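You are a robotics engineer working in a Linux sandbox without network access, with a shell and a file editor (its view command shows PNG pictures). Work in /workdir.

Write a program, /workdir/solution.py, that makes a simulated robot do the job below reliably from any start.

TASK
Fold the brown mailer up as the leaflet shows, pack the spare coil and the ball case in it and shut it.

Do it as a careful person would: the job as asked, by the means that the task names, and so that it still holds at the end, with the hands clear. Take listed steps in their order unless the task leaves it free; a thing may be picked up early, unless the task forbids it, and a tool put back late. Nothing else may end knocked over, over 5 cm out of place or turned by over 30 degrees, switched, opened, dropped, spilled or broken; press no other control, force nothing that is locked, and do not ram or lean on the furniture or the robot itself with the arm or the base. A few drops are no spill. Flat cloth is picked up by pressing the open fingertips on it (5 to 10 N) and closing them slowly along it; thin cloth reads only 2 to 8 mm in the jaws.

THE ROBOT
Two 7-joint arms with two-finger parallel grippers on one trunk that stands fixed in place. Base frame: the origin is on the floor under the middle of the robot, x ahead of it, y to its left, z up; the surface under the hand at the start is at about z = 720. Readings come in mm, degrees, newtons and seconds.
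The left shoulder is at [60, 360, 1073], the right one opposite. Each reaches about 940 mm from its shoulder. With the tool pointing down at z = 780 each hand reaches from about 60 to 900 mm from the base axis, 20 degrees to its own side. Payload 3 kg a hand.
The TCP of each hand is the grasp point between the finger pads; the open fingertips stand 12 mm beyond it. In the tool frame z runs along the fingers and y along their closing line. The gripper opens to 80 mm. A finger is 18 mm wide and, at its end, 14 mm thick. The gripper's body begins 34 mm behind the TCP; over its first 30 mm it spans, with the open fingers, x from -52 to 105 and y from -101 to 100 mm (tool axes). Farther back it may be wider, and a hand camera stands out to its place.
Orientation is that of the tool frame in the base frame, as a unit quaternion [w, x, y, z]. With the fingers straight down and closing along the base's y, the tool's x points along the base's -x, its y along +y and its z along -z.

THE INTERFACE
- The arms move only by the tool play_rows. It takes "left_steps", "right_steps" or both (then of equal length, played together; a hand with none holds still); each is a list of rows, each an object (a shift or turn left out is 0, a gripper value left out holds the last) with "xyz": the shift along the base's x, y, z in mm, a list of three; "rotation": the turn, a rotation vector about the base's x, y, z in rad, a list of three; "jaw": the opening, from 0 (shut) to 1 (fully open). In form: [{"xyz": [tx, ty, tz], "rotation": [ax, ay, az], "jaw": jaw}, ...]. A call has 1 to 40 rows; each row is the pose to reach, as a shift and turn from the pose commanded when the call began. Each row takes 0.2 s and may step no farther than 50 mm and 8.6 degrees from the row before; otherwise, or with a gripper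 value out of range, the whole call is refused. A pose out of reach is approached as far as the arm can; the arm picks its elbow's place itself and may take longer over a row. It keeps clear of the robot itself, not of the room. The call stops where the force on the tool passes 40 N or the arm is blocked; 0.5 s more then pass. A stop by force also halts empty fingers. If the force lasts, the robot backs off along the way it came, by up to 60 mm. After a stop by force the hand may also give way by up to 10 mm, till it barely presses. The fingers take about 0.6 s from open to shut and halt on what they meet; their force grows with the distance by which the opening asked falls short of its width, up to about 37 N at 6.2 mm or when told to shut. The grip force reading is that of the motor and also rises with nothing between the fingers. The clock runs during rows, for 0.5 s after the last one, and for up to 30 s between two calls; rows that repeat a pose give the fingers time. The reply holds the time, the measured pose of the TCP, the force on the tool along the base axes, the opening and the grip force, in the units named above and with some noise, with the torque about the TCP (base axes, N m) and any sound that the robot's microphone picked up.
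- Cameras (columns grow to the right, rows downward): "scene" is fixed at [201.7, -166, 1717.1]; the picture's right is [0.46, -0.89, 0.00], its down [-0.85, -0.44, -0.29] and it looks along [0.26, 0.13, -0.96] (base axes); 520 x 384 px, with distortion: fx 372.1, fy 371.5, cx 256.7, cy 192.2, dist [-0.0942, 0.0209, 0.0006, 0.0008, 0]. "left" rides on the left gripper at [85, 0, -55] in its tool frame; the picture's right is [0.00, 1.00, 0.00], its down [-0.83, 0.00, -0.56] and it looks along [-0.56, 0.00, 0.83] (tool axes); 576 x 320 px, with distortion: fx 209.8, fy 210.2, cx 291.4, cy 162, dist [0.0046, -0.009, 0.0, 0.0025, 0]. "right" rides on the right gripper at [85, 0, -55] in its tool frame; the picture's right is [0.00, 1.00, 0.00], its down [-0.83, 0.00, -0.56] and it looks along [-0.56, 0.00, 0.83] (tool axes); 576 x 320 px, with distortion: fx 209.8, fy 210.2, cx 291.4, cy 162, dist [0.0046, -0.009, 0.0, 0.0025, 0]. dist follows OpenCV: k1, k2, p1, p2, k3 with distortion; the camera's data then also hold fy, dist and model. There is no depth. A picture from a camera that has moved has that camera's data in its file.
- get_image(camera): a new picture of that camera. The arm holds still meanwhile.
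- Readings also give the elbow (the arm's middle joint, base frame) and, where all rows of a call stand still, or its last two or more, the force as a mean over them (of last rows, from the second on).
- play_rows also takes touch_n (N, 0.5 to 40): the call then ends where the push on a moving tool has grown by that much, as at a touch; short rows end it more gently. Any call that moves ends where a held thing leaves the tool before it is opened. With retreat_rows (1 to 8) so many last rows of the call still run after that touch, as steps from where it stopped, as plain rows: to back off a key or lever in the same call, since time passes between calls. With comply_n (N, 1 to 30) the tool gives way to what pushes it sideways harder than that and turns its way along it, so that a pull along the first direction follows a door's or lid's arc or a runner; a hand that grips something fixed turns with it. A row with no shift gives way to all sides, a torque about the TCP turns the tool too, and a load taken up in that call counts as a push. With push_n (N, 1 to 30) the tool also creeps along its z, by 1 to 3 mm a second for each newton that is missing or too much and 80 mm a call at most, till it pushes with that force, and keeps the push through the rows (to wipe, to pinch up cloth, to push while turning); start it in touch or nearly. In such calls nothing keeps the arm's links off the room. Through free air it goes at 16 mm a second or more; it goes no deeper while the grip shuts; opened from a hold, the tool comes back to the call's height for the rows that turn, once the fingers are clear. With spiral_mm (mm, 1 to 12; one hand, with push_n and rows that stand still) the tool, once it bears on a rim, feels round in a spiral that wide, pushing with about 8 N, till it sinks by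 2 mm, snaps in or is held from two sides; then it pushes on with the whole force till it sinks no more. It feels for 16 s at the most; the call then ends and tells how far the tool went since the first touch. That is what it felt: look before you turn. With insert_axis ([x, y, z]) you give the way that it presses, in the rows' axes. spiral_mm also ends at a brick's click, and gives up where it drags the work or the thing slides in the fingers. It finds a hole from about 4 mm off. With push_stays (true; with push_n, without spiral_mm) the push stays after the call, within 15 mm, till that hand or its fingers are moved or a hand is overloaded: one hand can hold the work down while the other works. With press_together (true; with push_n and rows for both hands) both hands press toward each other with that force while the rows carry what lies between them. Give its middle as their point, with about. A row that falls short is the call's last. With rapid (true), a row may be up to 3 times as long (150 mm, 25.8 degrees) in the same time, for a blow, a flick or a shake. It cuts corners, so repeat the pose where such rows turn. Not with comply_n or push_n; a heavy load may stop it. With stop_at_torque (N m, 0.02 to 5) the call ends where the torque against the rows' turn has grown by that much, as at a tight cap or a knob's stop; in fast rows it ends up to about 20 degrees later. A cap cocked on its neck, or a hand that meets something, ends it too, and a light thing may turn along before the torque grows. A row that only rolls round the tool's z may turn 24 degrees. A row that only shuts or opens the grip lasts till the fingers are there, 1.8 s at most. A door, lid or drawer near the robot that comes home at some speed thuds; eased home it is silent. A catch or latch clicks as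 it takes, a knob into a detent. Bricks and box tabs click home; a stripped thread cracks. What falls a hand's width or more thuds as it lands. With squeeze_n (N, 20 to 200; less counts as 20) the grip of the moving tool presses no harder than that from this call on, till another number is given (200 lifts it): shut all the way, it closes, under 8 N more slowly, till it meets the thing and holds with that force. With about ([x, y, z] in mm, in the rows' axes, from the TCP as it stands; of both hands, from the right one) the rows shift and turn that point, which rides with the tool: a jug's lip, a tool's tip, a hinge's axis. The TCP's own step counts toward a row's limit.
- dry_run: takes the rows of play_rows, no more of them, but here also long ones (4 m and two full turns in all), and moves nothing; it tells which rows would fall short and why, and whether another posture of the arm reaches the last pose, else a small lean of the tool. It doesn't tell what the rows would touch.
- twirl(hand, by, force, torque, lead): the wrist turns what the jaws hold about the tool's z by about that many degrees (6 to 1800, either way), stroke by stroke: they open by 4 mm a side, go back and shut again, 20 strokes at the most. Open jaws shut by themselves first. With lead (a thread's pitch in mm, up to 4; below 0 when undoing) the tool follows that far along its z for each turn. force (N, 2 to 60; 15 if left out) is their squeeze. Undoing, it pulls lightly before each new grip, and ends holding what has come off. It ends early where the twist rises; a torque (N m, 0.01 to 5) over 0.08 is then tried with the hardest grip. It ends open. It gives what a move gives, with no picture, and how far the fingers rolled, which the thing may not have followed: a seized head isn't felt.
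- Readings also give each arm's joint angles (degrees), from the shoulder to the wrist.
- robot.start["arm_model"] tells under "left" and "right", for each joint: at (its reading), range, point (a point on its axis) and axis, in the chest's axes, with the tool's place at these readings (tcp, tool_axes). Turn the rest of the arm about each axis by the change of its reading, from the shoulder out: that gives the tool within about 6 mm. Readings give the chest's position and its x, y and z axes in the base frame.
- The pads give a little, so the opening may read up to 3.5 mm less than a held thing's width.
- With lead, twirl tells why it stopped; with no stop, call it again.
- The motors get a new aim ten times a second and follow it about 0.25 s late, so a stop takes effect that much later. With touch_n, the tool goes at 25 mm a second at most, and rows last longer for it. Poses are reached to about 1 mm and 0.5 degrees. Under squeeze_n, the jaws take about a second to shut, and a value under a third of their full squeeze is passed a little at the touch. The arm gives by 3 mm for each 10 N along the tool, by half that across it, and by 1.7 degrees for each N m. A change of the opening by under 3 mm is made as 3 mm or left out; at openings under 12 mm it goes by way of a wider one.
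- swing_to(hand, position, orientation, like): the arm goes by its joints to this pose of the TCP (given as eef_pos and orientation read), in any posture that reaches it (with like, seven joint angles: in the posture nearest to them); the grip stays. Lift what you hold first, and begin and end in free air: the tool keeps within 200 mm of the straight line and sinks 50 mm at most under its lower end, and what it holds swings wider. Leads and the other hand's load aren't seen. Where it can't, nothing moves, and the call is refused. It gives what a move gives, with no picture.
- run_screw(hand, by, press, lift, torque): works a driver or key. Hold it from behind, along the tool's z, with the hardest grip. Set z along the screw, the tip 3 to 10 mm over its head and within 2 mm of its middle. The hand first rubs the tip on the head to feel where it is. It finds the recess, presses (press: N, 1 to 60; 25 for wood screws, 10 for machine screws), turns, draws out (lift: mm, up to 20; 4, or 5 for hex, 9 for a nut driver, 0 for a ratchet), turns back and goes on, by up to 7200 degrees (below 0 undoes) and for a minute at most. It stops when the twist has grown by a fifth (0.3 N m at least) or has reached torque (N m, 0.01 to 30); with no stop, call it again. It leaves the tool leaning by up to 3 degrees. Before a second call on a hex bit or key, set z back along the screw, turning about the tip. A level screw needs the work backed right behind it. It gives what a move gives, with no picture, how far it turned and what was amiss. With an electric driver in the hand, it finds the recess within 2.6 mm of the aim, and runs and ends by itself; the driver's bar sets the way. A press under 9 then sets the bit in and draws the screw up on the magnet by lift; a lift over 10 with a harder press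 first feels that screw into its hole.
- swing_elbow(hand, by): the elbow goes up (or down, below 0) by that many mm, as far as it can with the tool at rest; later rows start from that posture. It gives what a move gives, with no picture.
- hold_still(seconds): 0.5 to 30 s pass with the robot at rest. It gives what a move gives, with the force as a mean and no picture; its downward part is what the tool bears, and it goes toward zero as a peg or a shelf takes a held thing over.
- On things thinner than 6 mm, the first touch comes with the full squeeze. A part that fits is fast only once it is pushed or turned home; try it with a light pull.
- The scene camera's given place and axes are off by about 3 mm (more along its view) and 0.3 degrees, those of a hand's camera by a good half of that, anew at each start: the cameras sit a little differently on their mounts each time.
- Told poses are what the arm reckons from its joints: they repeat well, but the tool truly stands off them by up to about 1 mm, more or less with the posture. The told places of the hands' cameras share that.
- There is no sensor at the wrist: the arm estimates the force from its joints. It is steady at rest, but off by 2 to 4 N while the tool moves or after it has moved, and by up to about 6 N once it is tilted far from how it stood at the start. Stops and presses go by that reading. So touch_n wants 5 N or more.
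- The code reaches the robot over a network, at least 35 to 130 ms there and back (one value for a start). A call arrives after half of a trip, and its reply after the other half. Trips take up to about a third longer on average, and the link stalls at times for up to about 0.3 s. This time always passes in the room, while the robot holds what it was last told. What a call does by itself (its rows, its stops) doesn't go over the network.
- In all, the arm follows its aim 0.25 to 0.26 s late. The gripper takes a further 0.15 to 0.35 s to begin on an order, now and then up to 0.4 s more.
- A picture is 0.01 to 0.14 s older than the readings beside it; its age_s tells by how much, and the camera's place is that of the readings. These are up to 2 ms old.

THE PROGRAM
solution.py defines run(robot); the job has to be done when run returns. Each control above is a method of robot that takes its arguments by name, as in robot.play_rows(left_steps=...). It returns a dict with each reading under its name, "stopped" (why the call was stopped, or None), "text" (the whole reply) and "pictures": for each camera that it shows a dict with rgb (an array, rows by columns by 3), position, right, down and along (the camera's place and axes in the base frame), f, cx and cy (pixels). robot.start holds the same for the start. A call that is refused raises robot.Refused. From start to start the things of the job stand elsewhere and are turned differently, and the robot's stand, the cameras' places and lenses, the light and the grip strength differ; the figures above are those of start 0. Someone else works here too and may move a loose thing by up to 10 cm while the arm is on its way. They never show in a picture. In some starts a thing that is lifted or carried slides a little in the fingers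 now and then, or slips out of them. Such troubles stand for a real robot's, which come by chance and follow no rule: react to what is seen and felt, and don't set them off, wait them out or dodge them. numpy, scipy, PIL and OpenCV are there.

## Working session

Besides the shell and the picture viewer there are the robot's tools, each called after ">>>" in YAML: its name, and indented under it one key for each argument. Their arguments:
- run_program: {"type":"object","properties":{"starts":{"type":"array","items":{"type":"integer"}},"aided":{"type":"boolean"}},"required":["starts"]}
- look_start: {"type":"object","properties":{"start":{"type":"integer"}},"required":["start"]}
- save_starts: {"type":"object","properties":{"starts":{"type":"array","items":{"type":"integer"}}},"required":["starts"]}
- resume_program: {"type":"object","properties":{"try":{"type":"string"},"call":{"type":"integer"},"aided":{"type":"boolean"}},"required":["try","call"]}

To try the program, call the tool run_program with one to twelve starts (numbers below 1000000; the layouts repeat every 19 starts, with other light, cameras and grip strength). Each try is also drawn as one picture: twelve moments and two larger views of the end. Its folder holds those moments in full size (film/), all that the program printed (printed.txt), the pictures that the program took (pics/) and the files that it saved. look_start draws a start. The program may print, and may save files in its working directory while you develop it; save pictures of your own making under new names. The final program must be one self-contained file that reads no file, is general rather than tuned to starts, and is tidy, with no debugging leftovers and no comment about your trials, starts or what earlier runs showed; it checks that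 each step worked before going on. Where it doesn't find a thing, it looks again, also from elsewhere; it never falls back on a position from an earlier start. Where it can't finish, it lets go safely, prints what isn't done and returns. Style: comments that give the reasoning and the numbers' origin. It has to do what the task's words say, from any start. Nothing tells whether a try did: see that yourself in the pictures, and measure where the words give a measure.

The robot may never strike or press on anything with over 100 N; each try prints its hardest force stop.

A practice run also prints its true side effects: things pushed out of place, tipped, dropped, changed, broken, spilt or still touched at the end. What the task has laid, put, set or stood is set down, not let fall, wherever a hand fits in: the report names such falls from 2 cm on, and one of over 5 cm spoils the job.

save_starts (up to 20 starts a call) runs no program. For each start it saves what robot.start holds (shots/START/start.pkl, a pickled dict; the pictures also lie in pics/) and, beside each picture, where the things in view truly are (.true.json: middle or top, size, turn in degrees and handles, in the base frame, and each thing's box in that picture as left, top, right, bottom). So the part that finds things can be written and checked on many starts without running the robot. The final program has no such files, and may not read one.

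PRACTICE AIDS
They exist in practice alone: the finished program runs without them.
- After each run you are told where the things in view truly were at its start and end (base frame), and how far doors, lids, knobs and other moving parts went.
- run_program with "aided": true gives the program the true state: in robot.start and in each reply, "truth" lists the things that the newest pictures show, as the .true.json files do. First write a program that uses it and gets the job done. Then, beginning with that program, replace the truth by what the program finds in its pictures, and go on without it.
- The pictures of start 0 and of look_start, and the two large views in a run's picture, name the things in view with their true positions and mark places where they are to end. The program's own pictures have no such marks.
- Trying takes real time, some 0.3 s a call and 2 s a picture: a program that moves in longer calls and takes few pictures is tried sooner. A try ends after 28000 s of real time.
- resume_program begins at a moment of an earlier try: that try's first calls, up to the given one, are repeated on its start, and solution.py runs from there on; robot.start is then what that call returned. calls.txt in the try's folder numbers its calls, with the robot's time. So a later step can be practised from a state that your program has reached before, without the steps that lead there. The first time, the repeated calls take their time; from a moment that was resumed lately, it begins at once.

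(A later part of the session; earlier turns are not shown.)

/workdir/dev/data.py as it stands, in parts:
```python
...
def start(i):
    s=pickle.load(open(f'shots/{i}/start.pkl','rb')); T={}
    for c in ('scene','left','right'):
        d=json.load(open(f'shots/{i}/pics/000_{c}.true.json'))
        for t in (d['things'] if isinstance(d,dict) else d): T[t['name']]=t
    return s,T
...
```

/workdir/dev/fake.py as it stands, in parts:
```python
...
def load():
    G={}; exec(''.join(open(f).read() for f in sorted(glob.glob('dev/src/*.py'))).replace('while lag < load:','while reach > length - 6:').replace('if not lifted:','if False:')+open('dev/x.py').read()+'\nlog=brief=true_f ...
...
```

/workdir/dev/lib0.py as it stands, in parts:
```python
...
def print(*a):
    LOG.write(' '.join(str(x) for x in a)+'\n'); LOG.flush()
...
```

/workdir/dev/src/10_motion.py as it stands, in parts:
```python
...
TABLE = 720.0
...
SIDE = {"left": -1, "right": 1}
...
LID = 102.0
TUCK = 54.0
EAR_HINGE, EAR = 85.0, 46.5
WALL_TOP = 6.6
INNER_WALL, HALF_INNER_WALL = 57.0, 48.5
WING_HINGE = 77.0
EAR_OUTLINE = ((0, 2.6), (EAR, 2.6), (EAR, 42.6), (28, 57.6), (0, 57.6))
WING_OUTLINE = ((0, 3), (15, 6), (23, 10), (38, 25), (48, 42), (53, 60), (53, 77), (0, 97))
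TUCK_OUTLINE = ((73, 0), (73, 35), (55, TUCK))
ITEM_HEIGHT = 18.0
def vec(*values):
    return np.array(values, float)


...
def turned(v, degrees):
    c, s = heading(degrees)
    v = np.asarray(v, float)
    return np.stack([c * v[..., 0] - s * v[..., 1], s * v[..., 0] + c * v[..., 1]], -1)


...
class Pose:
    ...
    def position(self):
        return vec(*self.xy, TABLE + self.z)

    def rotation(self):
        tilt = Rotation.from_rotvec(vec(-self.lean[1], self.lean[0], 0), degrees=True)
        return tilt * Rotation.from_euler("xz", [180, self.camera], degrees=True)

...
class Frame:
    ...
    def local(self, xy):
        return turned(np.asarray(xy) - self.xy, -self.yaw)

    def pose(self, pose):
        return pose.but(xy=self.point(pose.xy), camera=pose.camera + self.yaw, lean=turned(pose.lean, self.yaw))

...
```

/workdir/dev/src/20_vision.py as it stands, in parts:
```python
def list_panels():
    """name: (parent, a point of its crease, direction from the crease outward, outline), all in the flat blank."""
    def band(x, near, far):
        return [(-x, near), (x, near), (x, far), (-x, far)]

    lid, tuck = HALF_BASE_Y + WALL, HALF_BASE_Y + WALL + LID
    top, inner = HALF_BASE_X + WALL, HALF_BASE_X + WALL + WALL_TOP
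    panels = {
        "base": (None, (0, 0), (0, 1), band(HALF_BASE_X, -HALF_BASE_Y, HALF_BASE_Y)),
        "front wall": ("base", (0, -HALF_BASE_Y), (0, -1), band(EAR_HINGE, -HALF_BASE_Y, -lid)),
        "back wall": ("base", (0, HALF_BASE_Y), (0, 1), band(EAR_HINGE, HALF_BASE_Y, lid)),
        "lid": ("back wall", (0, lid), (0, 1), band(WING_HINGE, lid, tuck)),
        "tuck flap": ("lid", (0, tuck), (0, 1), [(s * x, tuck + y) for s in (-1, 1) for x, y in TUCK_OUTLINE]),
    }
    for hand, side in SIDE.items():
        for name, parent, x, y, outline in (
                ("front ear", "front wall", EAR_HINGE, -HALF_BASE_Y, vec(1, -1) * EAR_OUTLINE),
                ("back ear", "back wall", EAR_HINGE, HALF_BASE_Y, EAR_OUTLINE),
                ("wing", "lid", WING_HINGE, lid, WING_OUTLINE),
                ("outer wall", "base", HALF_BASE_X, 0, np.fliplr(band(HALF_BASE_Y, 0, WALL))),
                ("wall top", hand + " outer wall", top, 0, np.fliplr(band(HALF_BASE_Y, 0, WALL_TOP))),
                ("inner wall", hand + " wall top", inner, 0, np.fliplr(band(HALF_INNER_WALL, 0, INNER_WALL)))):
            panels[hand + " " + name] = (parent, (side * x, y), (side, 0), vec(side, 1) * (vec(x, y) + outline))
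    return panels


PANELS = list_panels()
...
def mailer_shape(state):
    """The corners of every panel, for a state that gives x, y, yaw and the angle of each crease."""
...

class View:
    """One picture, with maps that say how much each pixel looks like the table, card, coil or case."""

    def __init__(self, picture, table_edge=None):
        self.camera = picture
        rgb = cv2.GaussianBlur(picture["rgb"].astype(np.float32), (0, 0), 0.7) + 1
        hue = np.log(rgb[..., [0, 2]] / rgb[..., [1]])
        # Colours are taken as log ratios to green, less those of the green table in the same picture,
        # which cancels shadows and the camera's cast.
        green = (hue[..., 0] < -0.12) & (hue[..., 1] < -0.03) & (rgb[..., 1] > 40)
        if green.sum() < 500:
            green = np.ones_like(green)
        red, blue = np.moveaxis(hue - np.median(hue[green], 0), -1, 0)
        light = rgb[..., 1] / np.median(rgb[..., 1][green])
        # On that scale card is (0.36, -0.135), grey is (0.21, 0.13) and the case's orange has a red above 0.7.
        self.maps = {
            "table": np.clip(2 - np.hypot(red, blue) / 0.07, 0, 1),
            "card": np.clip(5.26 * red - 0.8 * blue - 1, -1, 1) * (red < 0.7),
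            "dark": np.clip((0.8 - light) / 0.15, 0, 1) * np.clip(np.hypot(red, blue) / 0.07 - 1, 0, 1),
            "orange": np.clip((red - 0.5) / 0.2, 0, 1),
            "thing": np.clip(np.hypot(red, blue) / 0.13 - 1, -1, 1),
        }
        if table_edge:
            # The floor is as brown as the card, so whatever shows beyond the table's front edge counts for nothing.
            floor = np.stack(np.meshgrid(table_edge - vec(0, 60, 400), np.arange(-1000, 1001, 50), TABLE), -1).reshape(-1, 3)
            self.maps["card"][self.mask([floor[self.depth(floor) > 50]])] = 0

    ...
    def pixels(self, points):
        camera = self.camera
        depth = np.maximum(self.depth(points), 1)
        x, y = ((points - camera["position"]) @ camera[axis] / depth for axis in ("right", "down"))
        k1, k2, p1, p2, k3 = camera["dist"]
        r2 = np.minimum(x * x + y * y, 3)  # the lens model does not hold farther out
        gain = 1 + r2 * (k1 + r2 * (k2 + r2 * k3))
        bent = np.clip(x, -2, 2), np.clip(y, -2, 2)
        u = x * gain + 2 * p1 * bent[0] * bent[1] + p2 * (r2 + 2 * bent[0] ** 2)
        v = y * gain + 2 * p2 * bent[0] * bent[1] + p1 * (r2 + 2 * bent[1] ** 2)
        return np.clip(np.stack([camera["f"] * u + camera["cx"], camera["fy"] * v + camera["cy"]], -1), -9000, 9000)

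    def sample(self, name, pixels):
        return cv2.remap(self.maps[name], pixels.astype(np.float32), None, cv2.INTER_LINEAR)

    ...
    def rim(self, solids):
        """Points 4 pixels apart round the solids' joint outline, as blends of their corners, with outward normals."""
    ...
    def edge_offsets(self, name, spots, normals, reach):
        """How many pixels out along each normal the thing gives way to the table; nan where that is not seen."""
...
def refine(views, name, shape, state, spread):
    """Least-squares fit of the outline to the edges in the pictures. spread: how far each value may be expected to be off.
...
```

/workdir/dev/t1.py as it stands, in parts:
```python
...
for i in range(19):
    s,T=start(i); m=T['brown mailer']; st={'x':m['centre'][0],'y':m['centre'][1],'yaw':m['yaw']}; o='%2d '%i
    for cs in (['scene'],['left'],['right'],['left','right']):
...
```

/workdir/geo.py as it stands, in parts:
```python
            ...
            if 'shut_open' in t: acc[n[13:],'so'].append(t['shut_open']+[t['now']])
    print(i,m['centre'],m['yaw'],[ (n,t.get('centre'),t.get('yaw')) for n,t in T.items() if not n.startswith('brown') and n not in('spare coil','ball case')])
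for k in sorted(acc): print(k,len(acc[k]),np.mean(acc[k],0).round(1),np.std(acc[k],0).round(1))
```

```bash
cd /workdir; mkdir -p snaps; for i in $(seq 0 18); do cp runs/0{59,60}_start$i/snap_a.pkl snaps/survey_$i.pkl 2>/dev/null; done; ls snaps | wc -l
cat > dev/src/30_survey.py <<'E'


class Plan:
    """The table as seen from above, put together from several pictures."""
    CELL = 5
    X, Y = np.mgrid[100:1200:CELL, -700:700:CELL]

    def __init__(self, views):
        points = np.dstack([self.X, self.Y, np.full(self.X.shape, TABLE)])
        spots = [view.pixels(points) for view in views]
        self.maps = {name: np.max([view.sample(name, at) for view, at in zip(views, spots)], 0).clip(0, 1)
                     for name in views[0].maps}

    def front_edge(self):
        return self.X[np.argmax((self.maps["table"] > 0.5).sum(1) * self.CELL > 100), 0]

    def drawn(self, solids):
        mask = np.zeros(self.X.shape, np.uint8)
        for solid in solids:
            cells = (solid[:, 1::-1] - (self.Y[0, 0], self.X[0, 0])) / self.CELL
            cv2.fillConvexPoly(mask, cv2.convexHull(np.int32(cells * 16)), 1, shift=4)
        return mask

    def find(self, name, shape, turns):
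        """Where the shape has its colour inside and table or card around it. Returns the state and a score up to 1."""
        inside = self.maps[name] - self.maps["table"]
        around = np.maximum(self.maps["table"], self.maps["card"] * (name != "card"))
        row, column = np.array(self.X.shape) // 2
        best = (-np.inf,)
        for yaw in turns:
            mask = self.drawn(shape({"x": self.X[row, 0], "y": self.Y[0, column], "yaw": yaw}))
            ring = cv2.dilate(mask, np.ones((11, 11))) - cv2.dilate(mask, np.ones((3, 3)))
            left, top, width, height = cv2.boundingRect(ring)
            score = sum(cv2.filter2D(seen, -1, np.float32(part[top:top + height, left:left + width] / part.sum() / 2),
                                     anchor=(int(column - left), int(row - top)), borderType=cv2.BORDER_CONSTANT)
                        for seen, part in ((inside, mask), (around, ring)))
            best = max(best, (score.max(), self.X.flat[score.argmax()], self.Y.flat[score.argmax()], yaw))
        return dict(zip(("x", "y", "yaw"), map(float, best[1:]))), best[0]
E
cat > dev/t2.py <<'E'
import sys,time; sys.path.insert(0,'dev'); from data import *
globals().update(src()); np.set_printoptions(precision=1,suppress=True,linewidth=200)
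ims=[]; E=[]
for i in range(19):
    P,_,_=pickle.load(open(f'snaps/survey_{i}.pkl','rb')); s,T=start(i); t=time.time()
    edge=Plan([View(P[c]) for c in P]).front_edge(); V={c:View(P[c],edge) for c in P}; pl=Plan(list(V.values())); o='%2d e%d '%(i,edge)
    for n,name,shape,turns,sym in (('brown mailer','card',mailer_shape,range(0,360,5),360),('spare coil','dark',coil_shape,[0],1e-3),('ball case','orange',case_shape,range(0,180,15),180)):
        st,q=pl.find(name,shape,turns); m=T[n]
        err=lambda st:np.array([st['x']-m['centre'][0],st['y']-m['centre'][1],(st['yaw']-m['yaw']+sym/2)%sym-sym/2])
        o+='%s %.2f '%(err(st),q)
        if name=='card':
            e=[]
            for cs in (['left'],['right'],['left','right']):
                r,q=refine([V[c] for c in cs],'card',mailer_shape,st,{'x':20,'y':20,'yaw':10}); e.append(err(r))
            E.append(e); o+='%s %.2f'%(err(r),q)
        o+=' | '
    print(o,'%.1fs'%(time.time()-t))
    M=pl.maps; im=np.dstack([M['dark'],M['table']*.6+M['orange']*.5,np.maximum(M['card']*.6,M['orange'])])[::-1,::-1]; ims.append(np.uint8(im.clip(0,1)*255))
print(np.mean(E,0),np.std(E,0))
ims.append(ims[0]*0); cv2.imwrite('m1.png',np.vstack([np.hstack(ims[r*5:r*5+5]) for r in range(4)]))
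E
python3 dev/t2.py
```

```text
0Traceback (most recent call last):
  File "/workdir/dev/t2.py", line 5, in <module>
    P,_,_=pickle.load(open(f'snaps/survey_{i}.pkl','rb')); s,T=start(i); t=time.time()
                      ~~~~^^^^^^^^^^^^^^^^^^^^^^^^^^^^^^
FileNotFoundError: [Errno 2] No such file or directory: 'snaps/survey_0.pkl'
```

View /workdir/m1.png

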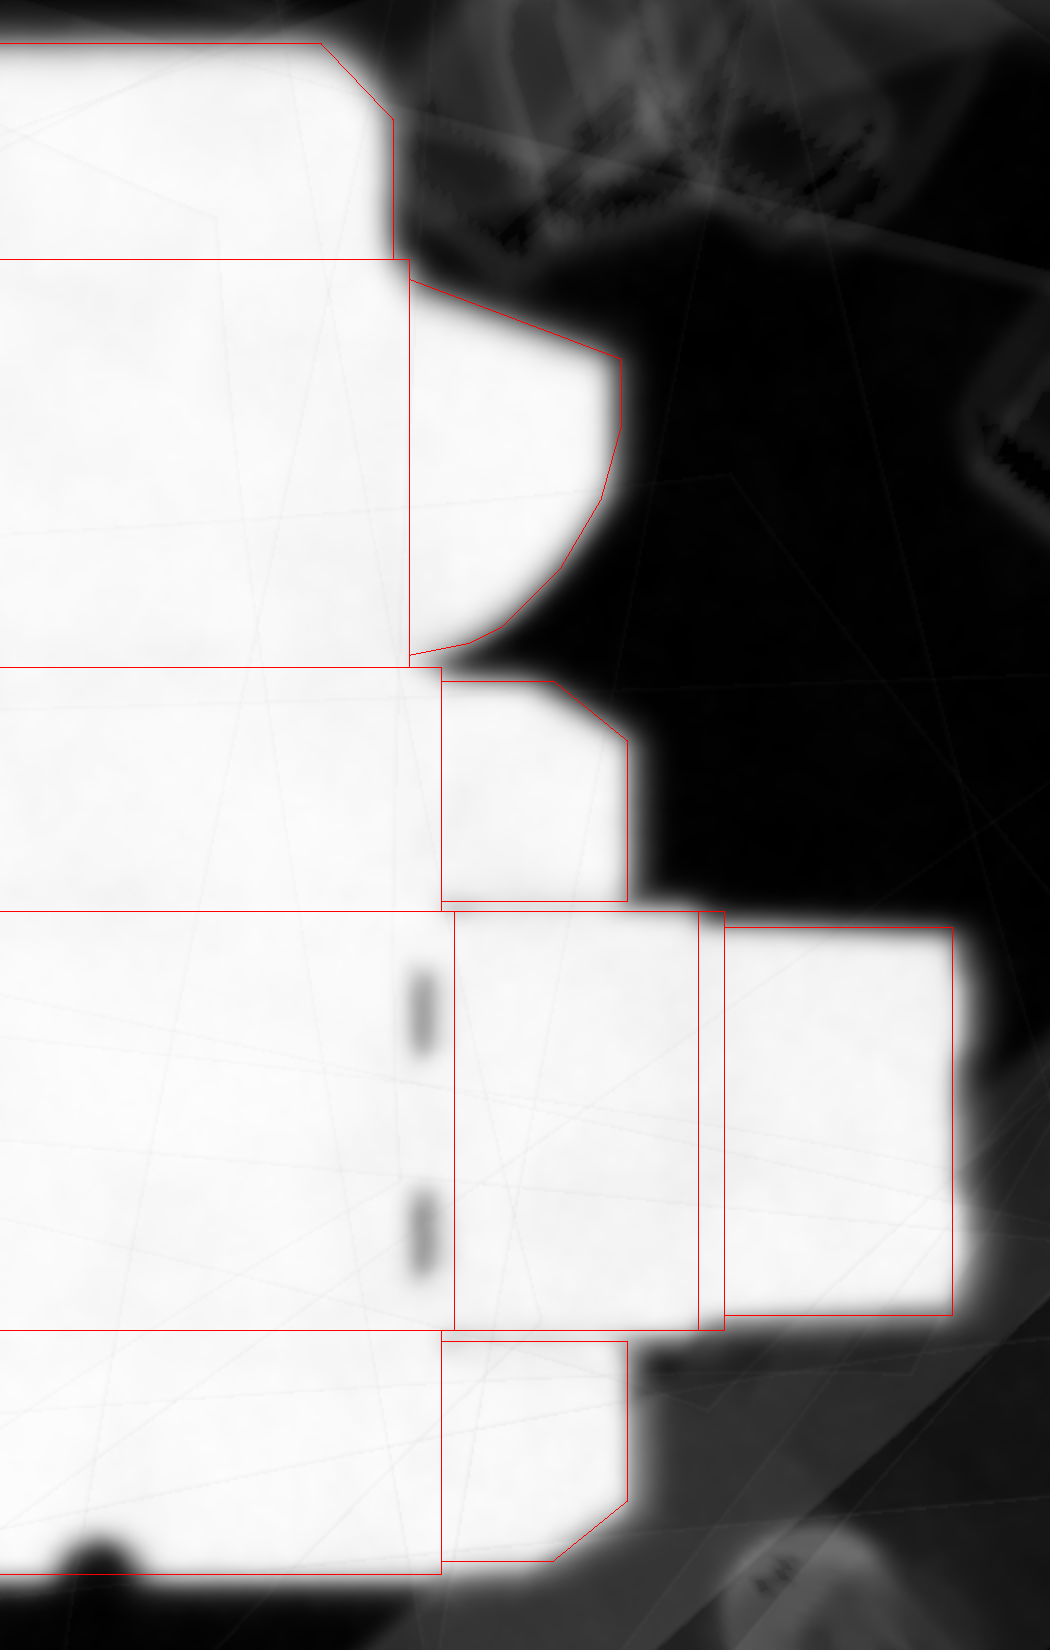

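```bash
cd /workdir; for i in $(seq 0 18); do for r in 059 060; do [ -f runs/${r}_start$i/snap_a.pkl ] && cp runs/${r}_start$i/snap_a.pkl snaps/survey_$i.pkl; done; done; ls snaps | wc -l; python3 dev/t2.py
```

```text
19
 0 e250 [-1. -4.  3.] 0.88 [-1.6 -5.8  0.5] 0.69 | [   4. -323.    0.] 0.95  | [-3. -3.  1.] 0.58  |  0.8s
 1 e300 [ 4.  1. -2.] 0.95 [ 0.8  2.7 -0.1] 0.72 | [ 262. -493.    0.] 0.94  | [-1. -7. -1.] 0.81  |  0.7s
 2 e350 [ 3. -2. -1.] 0.90 [-1.2 -0.7 -0.6] 0.71 | [ 104. -360.   -0.] 0.98  | [-2.  0. -6.] 0.82  |  0.7s
 3 e250 [-1.  1. -3.] 0.85 [-0.7 -1.2 -0.4] 0.67 | [-231. -306.    0.] 0.95  | [311. -73.   3.] 0.81  |  0.7s
 4 e300 [2. 0. 2.] 0.92 [ 0.5 -0.  -0.4] 0.83 | [-87. -59.  -0.] 0.96  | [-3.  0.  4.] 0.79  |  0.7s
 5 e250 [-2.  3. -2.] 0.88 [ 1.2  1.5 -0.2] 0.76 | [ 113. -481.    0.] 0.96  | [ 2.  2. -9.] 0.68  |  0.7s
 6 e450 [ 0. -3.  1.] 0.89 [ 0.8  3.3 -0.1] 0.62 | [  59. -428.   -0.] 0.98  | [ 247. -163.  -88.] 0.80  |  0.7s
 7 e350 [4. 0. 0.] 0.91 [ 0.1 -0.2 -0.3] 0.79 | [ 1. -3. -0.] 0.85  | [ 198. -164.   12.] 0.85  |  0.7s
 8 e350 [ 7.  2. -2.] 0.82 [ 2.6 -1.3  0.1] 0.70 | [ -29. -544.    0.] 0.93  | [ 321. -121.  -12.] 0.71  |  0.8s
 9 e250 [ 1.  1. -1.] 0.94 [1.9 0.4 0.1] 0.79 | [ 251. -418.    0.] 0.95  | [211. -62. -18.] 0.81  |  0.8s
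10 e350 [5. 1. 0.] 0.86 [ 0.7 -0.5  0. ] 0.74 | [ -68. -203.    0.] 0.97  | [236. -76.  62.] 0.75  |  0.7s
11 e350 [ 1.  2. -1.] 0.75 [1.7 0.9 0.2] 0.56 | [ -63. -648.    0.] 0.88  | [323. -18. -21.] 0.71  |  0.8s
12 e250 [-2.  4. -2.] 0.94 [ 0.8 -0.5  0. ] 0.76 | [ 184. -336.    0.] 0.94  | [ 4. -1.  6.] 0.66  |  0.7s
13 e450 [ 2. -5.  2.] 0.83 [ 0.3  1.3 -0. ] 0.61 | [ 294. -557.   -0.] 0.99  | [ 261. -249.   51.] 0.78  |  0.7s
14 e350 [-3.  0.  2.] 0.89 [0.6 0.1 0.1] 0.78 | [ 153. -334.    0.] 0.96  | [ 225. -124.  -70.] 0.76  |  0.8s
15 e350 [4. 4. 0.] 0.86 [ 2.5  2.5 -0.3] 0.64 | [ -58. -226.    0.] 1.00  | [0. 0. 7.] 0.80  |  0.8s
16 e455 [ 5. -3. -1.] 0.78 [ 0.9 -0.7 -0.2] 0.58 | [-213. -437.    0.] 0.99  | [ 165. -243.   72.] 0.82  |  0.8s
17 e250 [ 3. -6.  0.] 0.88 [-1.4  2.9  0.5] 0.61 | [-274. -290.    0.] 0.96  | [ 3. -6. -7.] 0.87  |  0.8s
18 e350 [ 5. -1. -1.] 0.69 [0.1 2.2 0. ] 0.53 | [ -81. -207.    0.] 0.99  | [ 153. -104.   50.] 0.77  |  0.8s
[[ 0.1  4.  -0.1]
 [ 0.9 -4.6 -0.1]
 [ 0.5  0.4 -0.1]] [[2.  2.3 0.3]
 [1.8 3.  0.4]
 [1.2 2.  0.3]]
```

```bash
cd /workdir; python3 - <<'E'
import pickle,cv2,numpy as np
a=cv2.imread('m1.png'); 
P,_,_=pickle.load(open('snaps/survey_0.pkl','rb')); Q,_,_=pickle.load(open('snaps/survey_16.pkl','rb'))
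b=np.vstack([np.hstack([X['left']['rgb'],X['right']['rgb']]) for X in (P,Q)])[...,::-1]
cv2.imwrite('m2.png',np.vstack([a[:440,:1152],b]))
print({k:v for k,v in P['left'].items() if k!='rgb'})
E
```

```text
{'position': array([ 519.7,  318.1, 1124.6]), 'right': array([1.e+00, 4.e-04, 2.e-03]), 'down': array([-3.000e-04, -9.441e-01,  3.297e-01]), 'along': array([ 0.002 , -0.3297, -0.9441]), 'f': 209.8, 'cx': 291.4, 'cy': 162.0, 'fy': 210.2, 'dist': array([ 0.0046, -0.009 ,  0.    ,  0.0025,  0.    ]), 'model': 'radial', 'age_s': 0.026}
```

View /workdir/m2.png

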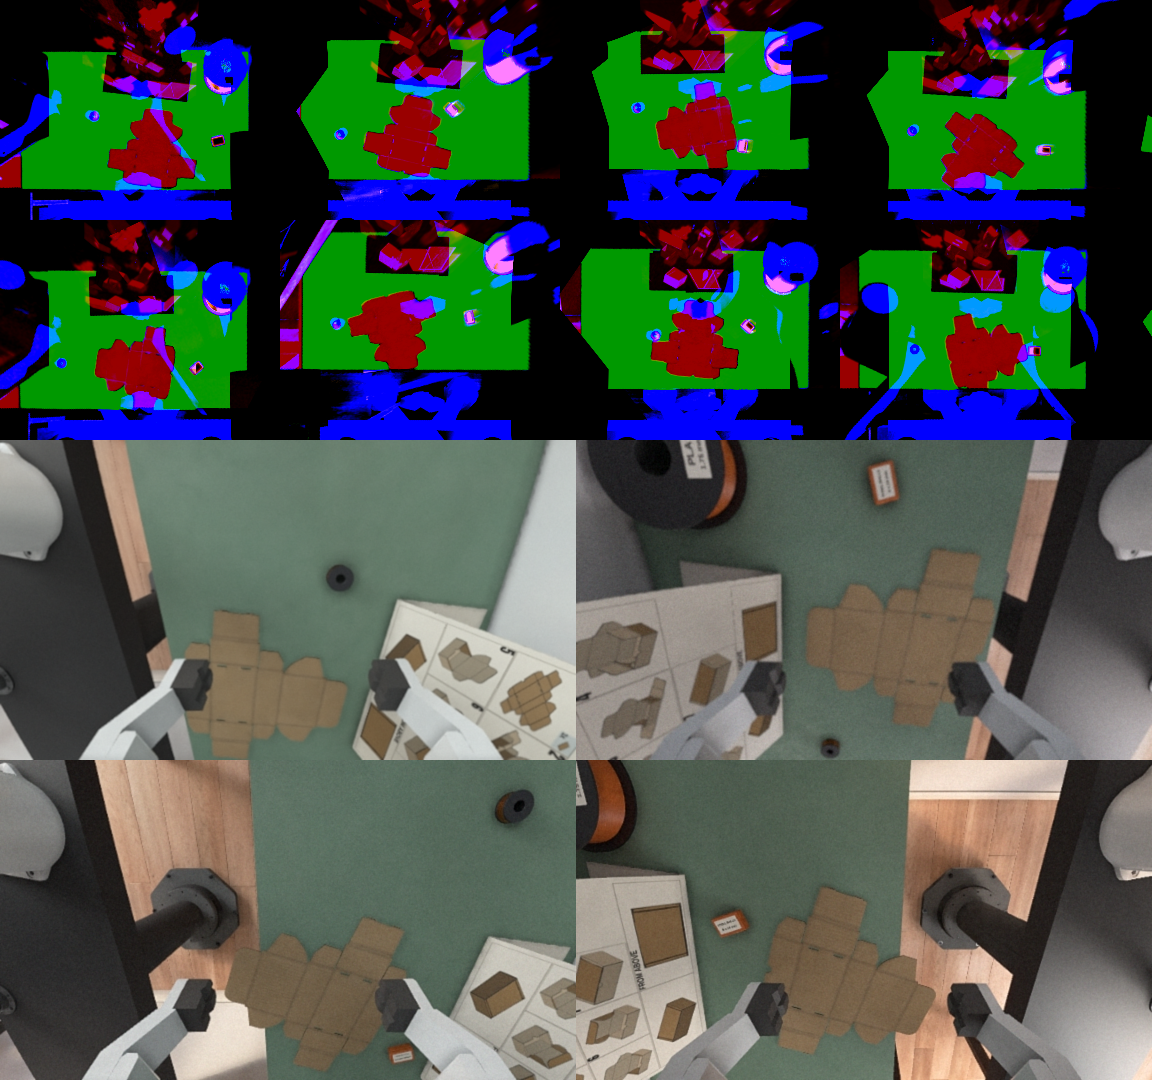

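```bash
cd /workdir; cat > dev/t3.py <<'E'
import sys,time; sys.path.insert(0,'dev'); from data import *
globals().update(src()); np.set_printoptions(precision=2,suppress=True,linewidth=200)
for kind in ('survey','start'):
  for c in ('left','right','scene'):
    R=[]
    for i in range(19):
        s,T=start(i); P=pickle.load(open(f'snaps/survey_{i}.pkl','rb'))[0] if kind=='survey' else s['pictures']
        m=T['brown mailer']; st={'x':m['centre'][0],'y':m['centre'][1],'yaw':m['yaw']}
        v=View(P[c]); so=mailer_shape(st); b,n=v.rim(so); sp=b@v.pixels(np.vstack(so))
        if not len(sp): continue
        e=v.edge_offsets('card',sp,n,5); ok=np.isfinite(e)
        if ok.sum()<60: continue
        d=sp-sp[ok].mean(0); A=np.c_[n,np.ones(len(n)),(d*n).sum(1)/100,(turned(d,90)*n).sum(1)/100][ok]; e=e[ok]; w=np.ones(len(e))
        for _ in range(6): x=np.linalg.lstsq(A*w[:,None],e*w,rcond=None)[0]; w=1/np.sqrt(1+((e-A@x)/.5)**2)
        R.append([*x,np.median(abs(e-A@x)),*sp[ok].mean(0)])
    print(kind,c,len(R),'du dv out scale% rot res u v',np.mean(R,0),np.std(R,0))
E
python3 dev/t3.py; cat shots/0/pics/000_left.json; python3 - <<'E'
import sys; sys.path.insert(0,'/workdir/dev'); import os; os.chdir('/workdir'); from data import *
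s,T=start(0); print(s['text'][:3000])
E
```

```text
survey left 19 du dv out scale% rot res u v [ -0.09  -0.82  -0.11   0.71   0.11   0.36 299.87 208.77] [ 0.85  0.87  0.12  0.45  0.47  0.06 26.76 23.91]
survey right 19 du dv out scale% rot res u v [ -0.7   -0.87  -0.1    0.75  -0.01   0.32 283.77 229.75] [ 0.65  0.68  0.1   0.53  0.67  0.05 22.34 17.51]
survey scene 17 du dv out scale% rot res u v [ -0.81  -0.83  -0.14   0.47   0.2    0.28 254.46 221.75] [ 1.48  1.22  0.14  0.51  0.6   0.04 21.71 21.37]
start left 18 du dv out scale% rot res u v [  0.28   0.07  -0.36   0.77   0.15   0.42 160.16 102.06] [ 1.04  1.07  0.22  0.63  0.5   0.12 23.28 26.38]
start right 18 du dv out scale% rot res u v [ -1.17   0.01  -0.12   0.65  -0.02   0.4  415.38 105.57] [ 0.97  1.02  0.33  0.9   0.57  0.11 27.63 19.4 ]
start scene 17 du dv out scale% rot res u v [ -0.59  -0.6   -0.12   0.65   0.21   0.3  259.17 217.52] [ 1.56  1.58  0.12  0.59  0.48  0.06 31.71 16.1 ]
{"position": [485.1, 139.8, 1072.3], "right": [-0.0003, 1.0, -0.0008], "down": [0.8276, 0.0008, 0.5614], "along": [0.5614, -0.0006, -0.8276], "f": 209.8, "cx": 291.4, "cy": 162.0, "fy": 210.2, "dist": [0.0046, -0.009, 0.0, 0.0025, 0], "model": "radial", "age_s": 0.051}clock: 0.0
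left_eef_pos: [570.8, 139.4, 1017.5]
left_orientation: [0.0, 0.0, 1.0, 0.0]
left_wrist_force: [0.0, 0.0, 0.0]
left_torque: [0.0, 0.0, 0.0]
left_gripper_width: 80.0
left_finger_force: 0.2
left_joint angles: [18.3, 4.7, 5.2, 120.9, -0.5, 54.4, 23.7]
left_elbow: [160.0, 319.1, 1381.0]
right_eef_pos: [531.5, -393.2, 1036.9]
right_orientation: [0.0, 0.0, 1.0, 0.0]
right_wrist_force: [0.0, 0.0, 0.0]
right_torque: [0.0, 0.0, 0.0]
right_gripper_width: 80.0
right_finger_force: 0.0
right_joint angles: [-4.0, -10.5, 0.0, 135.8, 0.0, 54.6, -4.0]
right_elbow: [84.0, -362.1, 1398.9]
chest position: [0.2, -0.1, 1072.9]
chest axes: [[1.0, 0.0, 0.0], [0.0, 1.0, 0.0], [0.0, 0.0, 1.0]]
```

```bash
cd /workdir; cat > dev/t3.py <<'E'
import sys,time; sys.path.insert(0,'dev'); from data import *
globals().update(src()); np.set_printoptions(precision=2,suppress=True,linewidth=200)
rows=[]; keys={}
def col(k): return keys.setdefault(k,len(keys))
PRI={}
for i in range(19):
    s,T=start(i); m=T['brown mailer']
    for kind in ('survey','start'):
      P=pickle.load(open(f'snaps/survey_{i}.pkl','rb'))[0] if kind=='survey' else s['pictures']
      for c in ('left','right'):
        st={'x':m['centre'][0],'y':m['centre'][1],'yaw':m['yaw']}; F=Frame(m['centre'][:2],m['yaw'])
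        v=View(P[c]); so=mailer_shape(st); b,n=v.rim(so); W=b@np.vstack(so); sp=v.pixels(W)
        if not len(sp): continue
        e=v.edge_offsets('card',sp,n,5); ok=np.isfinite(e); W,n,e,sp=W[ok],n[ok],e[ok],sp[ok]; b=b[ok]
        if len(e)<30: continue
        cam=v.camera; J=lambda d:((v.pixels(W+d)-sp)*n).sum(1)
        D={}
        D['du']=n[:,0]; D['dv']=n[:,1]; D['f%']=((sp-(cam['cx'],cam['cy']))*n).sum(1)/100; D['dz']=J(vec(0,0,1)); D['outpx']=e*0+1; D['top']=J(vec(0,0,1))*(W[:,2]>721)
        for a in ('right','down','along'):
            D[(i,c,'t',a)]=J(cam[a]); PRI[(i,c,'t',a)]=1.5
            D[(i,c,'r',a)]=J(np.cross(cam[a],W-cam['position'])*np.radians(1)); PRI[(i,c,'r',a)]=.15
        for k,d,p in (('x',vec(1,0,0),.3),('y',vec(0,1,0),.3),('w',np.cross(vec(0,0,1),W-[*F.xy,0])*np.radians(1),.3)): D[(i,k)]=J(d); PRI[(i,k)]=p
        g=np.c_[J(vec(1,0,0)),J(vec(0,1,0))]; gn=np.linalg.norm(g,axis=1); L=F.local(W[:,:2]); N=turned(g,-F.yaw); N[:,0]*=np.sign(L[:,0]); ang=(np.round(np.degrees(np.arctan2(N[:,1],N[:,0]))/45)*45).astype(int)
        ends=np.cumsum([len(x) for x in so]); pan=np.searchsorted(ends,b.argmax(1),side='right'); nm=[list(PANELS)[k].replace('left ','').replace('right ','') for k in pan]
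        for k in set(zip(nm,ang)): D['%s %d'%k]=gn*np.array([x==k for x in zip(nm,ang)])
        rows.append((e,{col(k):x for k,x in D.items()}))
e=np.concatenate([r[0] for r in rows]); A=np.zeros((len(e),len(keys)),np.float32); o=0
for r,D in rows:
    for k,x in D.items(): A[o:o+len(r),k]=x
    o+=len(r)
pr=np.array([1/PRI.get(k,3)**2 for k in keys]); w=np.ones(len(e))
for _ in range(5):
    H=(A.T*w)@A/.7**2+np.diag(pr); x=np.linalg.solve(H,(A.T*w)@e/.7**2); w=1/(1+((e-A@x)/.5)**2)
sd=np.sqrt(np.diag(np.linalg.inv(H))); print(len(e),np.median(abs(e-A@x)))
for k in sorted(k for k in keys if isinstance(k,str)):
    if (A[:,keys[k]]!=0).sum()>40: print('%-18s %.2f +-%.2f n=%d'%(k,x[keys[k]],sd[keys[k]],(A[:,keys[k]]!=0).sum()))
for t in 'tr':
    for a in ('right','down','along'): print(t,a,np.std([x[keys[k]] for k in keys if k[2:]==(t,a)]).round(2))
E
python3 dev/t3.py
```

```text
9542 0.21482922127386192
back ear 0         2.26 +-0.13 n=553
back ear 45        -0.12 +-0.16 n=366
back ear 90        0.58 +-0.16 n=280
du                 -0.44 +-0.11 n=9542
dv                 -0.55 +-0.13 n=9542
dz                 1.05 +-0.43 n=9542
f%                 -0.19 +-0.08 n=9542
front ear -45      0.13 +-0.17 n=295
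front ear -90      1.01 +-0.17 n=329
front ear 0        2.17 +-0.13 n=476
front wall -90     0.45 +-0.15 n=1086
inner wall -90     0.30 +-0.15 n=641
inner wall 0       3.58 +-0.14 n=1040
inner wall 90      0.11 +-0.14 n=722
lid 0              0.99 +-0.27 n=50
outer wall -90     1.88 +-0.17 n=162
outer wall 90      1.65 +-0.16 n=181
outpx              0.09 +-0.06 n=9542
top                -1.10 +-0.20 n=5923
tuck flap 0        -0.08 +-0.13 n=398
tuck flap 45       3.01 +-0.18 n=295
tuck flap 90       1.17 +-0.17 n=596
wall top -90       -1.47 +-0.23 n=99
wall top 90        -1.61 +-0.22 n=107
wing -45           -0.01 +-0.13 n=669
wing 0             0.17 +-0.15 n=460
wing 90            -0.29 +-0.16 n=695
t right 0.99
t down 0.96
t along 1.73
r right 0.1
r down 0.1
r along 0.13
```

```bash
cd /workdir; grep -h "loaded" runs/0[345]*/log.txt | cut -c1-110 | tail -22; for r in 036 050 051 052 053 058; do echo $r; grep "== call" runs/${r}_start7/log.txt | cut -c1-150; done
```

```text
14 t=20 loaded: box(0 3 0)  || l(9 30 18) e(1 5 10) F(0 4 19) w50 | r(26 -120 13) e(0 -5 0) F(2 -13 2) w0 | 
68 t=109 loaded: box(1 1 0) fw=78 || l(-225 28 13) e(-6 0 0) F(-14 -1 0) w0 | r(41 59 18) e(3 1 10) F(7 -6 25)
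10 t=17 loaded -0.6: box(0 1 0)  || l(-223 0 14) e(-7 0 1) F(-14 -1 0) w0 | r(37 1 16) e(3 1 9) F(12 -7 25) w5
26 t=48 loaded -0.2: box(0 0 0) liw=29 || l(-37 1 17) e(-3 1 10) F(-7 -7 24) w50 | r(223 0 13) e(7 0 0) F(16 0
43 t=82 loaded -1.8: box(2 4 0)  || l(9 30 18) e(1 6 10) F(0 8 16) w50 | r(26 -118 13) e(0 -5 0) F(1 -14 3) w0
65 t=138 loaded 0.4: box(0 0 0) liw=29 || l(-141 78 14) e(-7 0 0) F(-14 0 0) w0 | r(47 79 18) e(3 1 9) F(9 -5 
87 t=186 loaded 1.9: box(1 1 0) lbe=82 riw=29 || l(-45 79 17) e(-3 1 10) F(-8 -6 23) w50 | r(142 79 13) e(6 1 
45 t=87 loaded -1.8: box(1 5 0) riw=29 || l(9 30 18) e(0 6 10) F(-3 3 19) w50 | r(26 -117 13) e(0 -3 0) F(0 -6
74 t=146 loaded 1.3: box(-1 1 0) fw=8 liw=28 riw=28 || l(-142 78 13) e(-7 0 0) F(-15 -2 0) w0 | r(48 79 18) e(
101 t=195 loaded 0.9: box(-1 1 0) fw=8 lbe=83 liw=28 riw=28 || l(-44 79 18) e(-2 1 10) F(-8 -9 26) w50 | r(141
44 t=83 loaded -3.7: box(2 3 0)  || l(9 31 18) e(1 6 10) F(0 8 17) w50 | r(26 -119 13) e(0 -6 0) F(3 -17 3) w0
45 t=85 loaded -5.5: box(1 5 0)  || l(20 98 17) e(0 7 10) F(1 12 12) w50 | r(25 -117 13) e(-1 -6 0) F(1 -19 4)
44 t=84 loaded -4.0: box(2 4 0)  || l(21 98 17) e(1 6 13) F(-1 6 20) w50 | r(26 -118 13) e(0 -5 0) F(1 -16 4) 
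68 t=145 loaded 0.4: box(0 0 0) fw=89 liw=29 || l(-141 78 14) e(-6 0 0) F(-14 -1 2) w0 | r(46 79 18) e(2 1 10)
89 t=193 loaded 2.0: box(0 0 0) fw=89 lbe=82 riw=29 || l(-45 79 17) e(-3 1 10) F(-9 -8 22) w50 | r(142 79 13) 
036
== call 2 after true_frame(job,("left",))
== call 17 after job.loosen_side(-1)
== call 18 after true_frame(job,("left",))
== call 33 after job.loosen_side(1)
== call 34 after true_frame(job,("left",))
== call 56 after job.front_wall()
== call 57 after true_frame(job,("left",))
== call 78 after job.back_ear(-1)
== call 79 after true_frame(job,("left",))
== call 100 after job.back_ear(1)
== call 101 after true_frame(job,("left",))
== call 114 after job.front_ear(-1)
== call 115 after true_frame(job,("left",))
== call 128 after job.front_ear(1)
== call 129 after true_frame(job,("left",))
050
== call 35 after true_frame(job,("left",))
== call 59 after job.front_wall()
== call 60 after true_frame(job,("left",))
051
== call 80 after job.back_ear(-1)
== call 81 after true_frame(job,("left",))
== call 101 after job.back_ear(1)
== call 102 after true_frame(job,("left",))
== call 115 after job.front_ear(-1)
== call 116 after true_frame(job,("left",))
== call 129 after job.front_ear(1)
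== call 130 after true_frame(job,("left",))
== call 143 after job.back_wall()
== call 144 after true_frame(job,("left",))
== call 154 after job.stand_back_wall()
== call 155 after true_frame(job,("left",))
== call 166 after job.raise_side(-1)
== call 186 after job.roll_side(-1)
== call 191 after job.drop_lid("right")
== call 192 after true_frame(job,("right",))
== call 197 after job.take_lid("left")
== call 198 after true_frame(job,("right",))
== call 209 after job.raise_side(1)
== call 226 after job.roll_side(1)
== call 231 after job.drop_lid("left")
== call 232 after true_frame(job,("left",))
052
== call 243 after job.pack("right",(662,-241),-132,28,40)
== call 244 after true_frame(job,("left",))
== call 255 after job.pack("left",(615,222),100,-24,50)
== call 256 after true_frame(job,("left",))
== call 261 after job.take_lid("left",30,198)
== call 262 after true_frame(job,("right",))
== call 272 after job.wing(1)
== call 277 after job.drop_lid("left")
== call 278 after true_frame(job,("left",))
== call 283 after job.take_lid("right",30,198)
== call 284 after true_frame(job,("left",))
== call 294 after job.wing(-1)
== call 295 after true_frame(job,("left",))
053
== call 301 after job.drop_lid("right")
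== call 302 after job.go("right",Pose((290,10),150,-10))
== call 303 after true_frame(job,("left",))
== call 320 after job.bend_flap("left")
== call 321 after true_frame(job,("left",))
== call 346 after job.shut("left")
058
== call 358 after job.shut("left")
```

```bash
cd /workdir; python3 - <<'E'
import re
p='dev/src/10_motion.py'; s=open(p).read()
s=s.replace("EAR_HINGE, EAR = 85.0, 46.5","EAR_HINGE, EAR = 85.0, 48.5")
s=s.replace("INNER_WALL, HALF_INNER_WALL = 57.0, 48.5","INNER_WALL, HALF_INNER_WALL, TAB = 57.0, 48.5, 3.5")
s=s.replace("((0, 2.6), (EAR, 2.6), (EAR, 42.6), (28, 57.6), (0, 57.6))","((0, 2.6), (EAR, 2.6), (EAR, 41), (27, 58.4), (0, 58.4))")
s=s.replace("TUCK = 54.0","TUCK = 55.0").replace("((73, 0), (73, 35), (55, TUCK))","((73, 0), (73, 39), (68, 50), (57, TUCK))")
open(p,'w').write(s)
p='dev/src/20_vision.py'; s=open(p).read()
s=s.replace("band(HALF_INNER_WALL, 0, INNER_WALL)","band(HALF_INNER_WALL, 0, INNER_WALL + TAB)")
s=s.replace("""        return np.clip(np.stack([camera["f"] * u + camera["cx"], camera["fy"] * v + camera["cy"]], -1), -9000, 9000)""",
"""        # cx and cy count from the picture's corner, which lies half a pixel before the first pixel's middle.
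        return np.clip(np.stack([camera["f"] * u + camera["cx"], camera["fy"] * v + camera["cy"]], -1) - 0.5, -9000, 9000)""")
s=s.replace("def __init__(self, picture, table_edge=None):","def __init__(self, picture, fingers=(), table_edge=None):")
s=s.replace("""        if table_edge:
""","""        for values in self.maps.values():
            values[self.mask(fingers)] = 0
        if table_edge:
""")
s=s.replace('''class View:''','''def finger_shape(pose, opening):
    """The two fingers of a hand, a little too large. They slant outward toward the gripper's body."""
    corners = np.array([(x, opening / 2 + y, z) for x in (-11, 11) for y, z in ((-2, 14), (17, 14), (-2, -10), (45, -25), (15, -36))])
    return [pose.position() + pose.rotation().apply(corners * (1, side, 1)) for side in (-1, 1)]


class View:''')
open(p,'w').write(s)
p='dev/src/30_survey.py'; s=open(p).read()
a=s.index("    def find(")
s=s[:a]+'''    def find(self, name, shape, turns, share, ground):
        """Where the shape covers the ground, shows its colour on that share of it, and has ground all round.

        Returns the state and a score up to 1.
        """
        row, column = np.array(self.X.shape) // 2
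        best = (-np.inf,)
        for yaw in turns:
            inside = self.drawn(shape({"x": self.X[row, 0], "y": self.Y[0, column], "yaw": yaw}))
            ring = cv2.dilate(inside, np.ones((11, 11))) - cv2.dilate(inside, np.ones((5, 5)))
            left, top, width, height = cv2.boundingRect(ring)

            def mean(values, part):
                kernel = np.float32(part[top:top + height, left:left + width] / part.sum())
                return cv2.filter2D(values, -1, kernel, anchor=(int(column - left), int(row - top)), borderType=cv2.BORDER_CONSTANT)

            score = np.minimum(mean(self.maps[name], inside) / share, 1) * mean(1 - ground, inside) * mean(ground, ring)
            best = max(best, (score.max(), self.X.flat[score.argmax()], self.Y.flat[score.argmax()], yaw))
        return dict(zip(("x", "y", "yaw"), map(float, best[1:]))), best[0]
'''
open(p,'w').write(s)
E
cat > dev/t2.py <<'E'
import sys,time; sys.path.insert(0,'dev'); from data import *
globals().update(src()); np.set_printoptions(precision=1,suppress=True,linewidth=200)
ims=[]; E=[]
FI={h:finger_shape(Pose((520, -SIDE[h] * 250), 330, -SIDE[h] * 90, (0, SIDE[h] * 15)),80) for h in SIDE}
for i in range(19):
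    P,_,_=pickle.load(open(f'snaps/survey_{i}.pkl','rb')); s,T=start(i); t=time.time()
    edge=Plan([View(P[c]) for c in P]).front_edge(); V={c:View(P[c],FI.get(c,()),edge) for c in P}; pl=Plan(list(V.values())); o='%2d e%d '%(i,edge); ground=pl.maps['table']
    for n,name,shape,turns,sym,share in (('brown mailer','card',mailer_shape,range(0,360,5),360,1),('spare coil','dark',coil_shape,[0],1e-3,.7),('ball case','orange',case_shape,range(0,180,15),180,.25)):
        st,q=pl.find(name,shape,turns,share,ground); m=T[n]
        err=lambda st:np.array([st['x']-m['centre'][0],st['y']-m['centre'][1],(st['yaw']-m['yaw']+sym/2)%sym-sym/2])
        o+='%s %.2f '%(err(st),q)
        if name=='card':
            e=[]
            for cs in (['left'],['right'],['left','right']):
                r,q=refine([V[c] for c in cs],'card',mailer_shape,st,{'x':20,'y':20,'yaw':10}); e.append(err(r))
            E.append(e); o+='%s %.2f'%(err(r),q)
            ground=np.maximum(ground,pl.maps['card']*pl.drawn(mailer_shape(r)))
            mid=abs(pl.Y[0])<200; last=np.where(ground>.5,pl.X,0).max(0)[mid]; o+=' foot %d/%s'%(np.percentile(last,10),T['leaflet']['centre'][0]-96 if 'leaflet' in T else '')
        else:
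            sv=dict(pl.maps); pl.maps[name]=pl.maps[name]*(np.hypot(pl.X-st['x'],pl.Y-st['y'])>70); o+='(2nd %.2f)'%pl.find(name,shape,turns,share,ground)[1]; pl.maps=sv
        o+=' | '
    print(o)
print(np.mean(E,0),np.std(E,0))
im=P['left']['rgb'].copy(); m=V['left'].mask(FI['left']); im[m]=im[m]*.6+(100,0,0); cv2.imwrite('m1.png',im[...,::-1])
E
python3 dev/t2.py
```

```text
 0 e250 [ 4. -4.  3.] 0.78 [-1.4 -4.   0.5] 0.73 foot 695/710.0 | [-1. -3.  0.] 0.74 (2nd 0.46) | [-3. -3.  1.] 0.65 (2nd 0.45) | 
 1 e300 [ 4.  1. -2.] 0.88 [ 0.5  0.5 -0. ] 0.75 foot 755/765.0 | [ 122. -558.    0.] 0.88 (2nd 0.69) | [-1. -7. -1.] 0.85 (2nd 0.46) | 
 2 e350 [-2. -2. -1.] 0.78 [-1.4 -1.1 -0.7] 0.70 foot 825/ | [-191. -530.   -0.] 0.96 (2nd 0.62) | [-2.  0. -6.] 0.95 (2nd 0.47) | 
 3 e250 [-1.  1. -3.] 0.71 [-0.5 -1.1 -0.4] 0.73 foot 700/712.0 | [ -96. -651.    0.] 0.89 (2nd 0.80) | [ 1. -3.  3.] 0.95 (2nd 0.45) | 
 4 e300 [ 2. -5. -3.] 0.85 [ 0.6 -2.2 -0.4] 0.79 foot 770/ | [-267. -504.   -0.] 0.92 (2nd 0.78) | [-3.  0.  4.] 0.94 (2nd 0.46) | 
 5 e250 [-2.  3. -2.] 0.75 [ 0.2  0.8 -0.4] 0.75 foot 715/724.0 | [-2.  4.  0.] 0.74 (2nd 0.66) | [-3.  2.  6.] 0.96 (2nd 0.46) | 
 6 e445 [ 0. -3.  1.] 0.77 [ 1.6  0.4 -0.2] 0.56 foot 915/ | [  29. -668.   -0.] 0.90 (2nd 0.58) | [-3. -3.  2.] 0.89 (2nd 0.48) | 
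 7 e350 [4. 0. 0.] 0.72 [-0.1 -0.6 -0.3] 0.76 foot 690/ | [  51. -463.   -0.] 0.96 (2nd 0.71) | [ 3.  1. -3.] 0.98 (2nd 0.46) | 
 8 e350 [12.  2. -2.] 0.65 [ 1.2 -1.   0.3] 0.68 foot 825/ | [  -9. -589.    0.] 0.85 (2nd 0.76) | [ 1. -1.  3.] 0.95 (2nd 0.46) | 
 9 e250 [ 1.  1. -1.] 0.86 [ 0.9 -0.1  0.1] 0.83 foot 720/ | [  46. -688.    0.] 0.82 (2nd 0.62) | [ 6. -2. -3.] 0.99 (2nd 0.47) | 
10 e350 [5. 1. 0.] 0.72 [0.6 0.7 0. ] 0.71 foot 815/ | [2. 2. 0.] 0.80 (2nd 0.78) | [ 1. -1.  2.] 0.99 (2nd 0.46) | 
11 e350 [ 1. -3. -1.] 0.56 [ 0.1  0.1 -0. ] 0.58 foot 805/ | [ -63. -638.    0.] 0.95 (2nd 0.69) | [323.   7. -81.] 0.46 (2nd 0.45) | 
12 e250 [ 3.  4. -2.] 0.86 [ 0.8 -1.2  0. ] 0.81 foot 720/ | [  44. -506.    0.] 0.87 (2nd 0.69) | [ 4. -1.  6.] 0.98 (2nd 0.45) | 
13 e450 [ 7. -5.  2.] 0.67 [-1.   1.   0.1] 0.55 foot 935/ | [ -16. -577.   -0.] 0.92 (2nd 0.70) | [1. 6. 6.] 0.95 (2nd 0.50) | 
14 e350 [-3.  0.  2.] 0.75 [-0.3  0.8  0.1] 0.75 foot 810/ | [ 133. -584.    0.] 0.90 (2nd 0.62) | [0. 1. 5.] 0.91 (2nd 0.46) | 
15 e350 [4. 4. 0.] 0.72 [ 2.3  1.9 -0.3] 0.65 foot 785/ | [ -33. -476.    0.] 0.96 (2nd 0.73) | [0. 0. 7.] 0.98 (2nd 0.51) | 
16 e450 [ 0. -3. -1.] 0.59 [ 1.1  0.2 -0.1] 0.60 foot 884/ | [ 7. -2.  0.] 0.67 (2nd 0.45) | [ 5.  2. -3.] 0.99 (2nd 0.43) | 
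17 e250 [ 8. -6.  0.] 0.77 [-1.1 -1.1  0.6] 0.62 foot 675/ | [  66. -585.    0.] 0.90 (2nd 0.64) | [ 3. -1. -7.] 0.93 (2nd 0.46) | 
18 e350 [ 5. -1. -1.] 0.45 [ 1. -1. -0.] 0.58 foot 800/ | [4. 3. 0.] 0.84 (2nd 0.72) | [ 3. -4.  5.] 0.97 (2nd 0.46) | 
[[ 0.5 -0.8 -0. ]
 [ 0.1 -0.  -0. ]
 [ 0.3 -0.4 -0.1]] [[1.7 2.1 0.3]
 [1.3 2.6 0.4]
 [1.  1.3 0.3]]
```

View /workdir/m1.png

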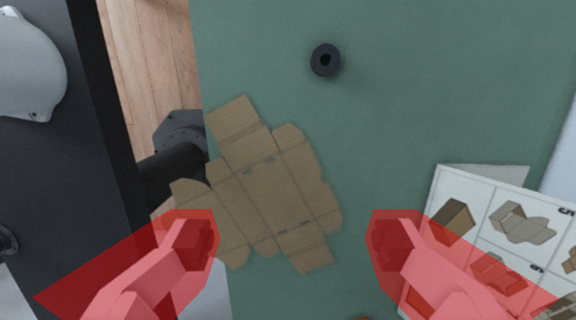

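```bash
cd /workdir; python3 - <<'E'
import sys; sys.path.insert(0,'dev'); from data import *
globals().update(src())
rows=[]
for i in (11,18):
    P,_,_=pickle.load(open(f'snaps/survey_{i}.pkl','rb')); v=View(P['right']); M=v.maps
    rows.append(np.hstack([P['right']['rgb'][...,::-1],np.uint8(255*np.dstack([M['dark'],M['table']*.6+M['orange']*.5,np.maximum(M['card']*.6,M['orange'])]).clip(0,1))]))
cv2.imwrite('m1.png',np.vstack(rows))
E
```

```text
(no output)
```

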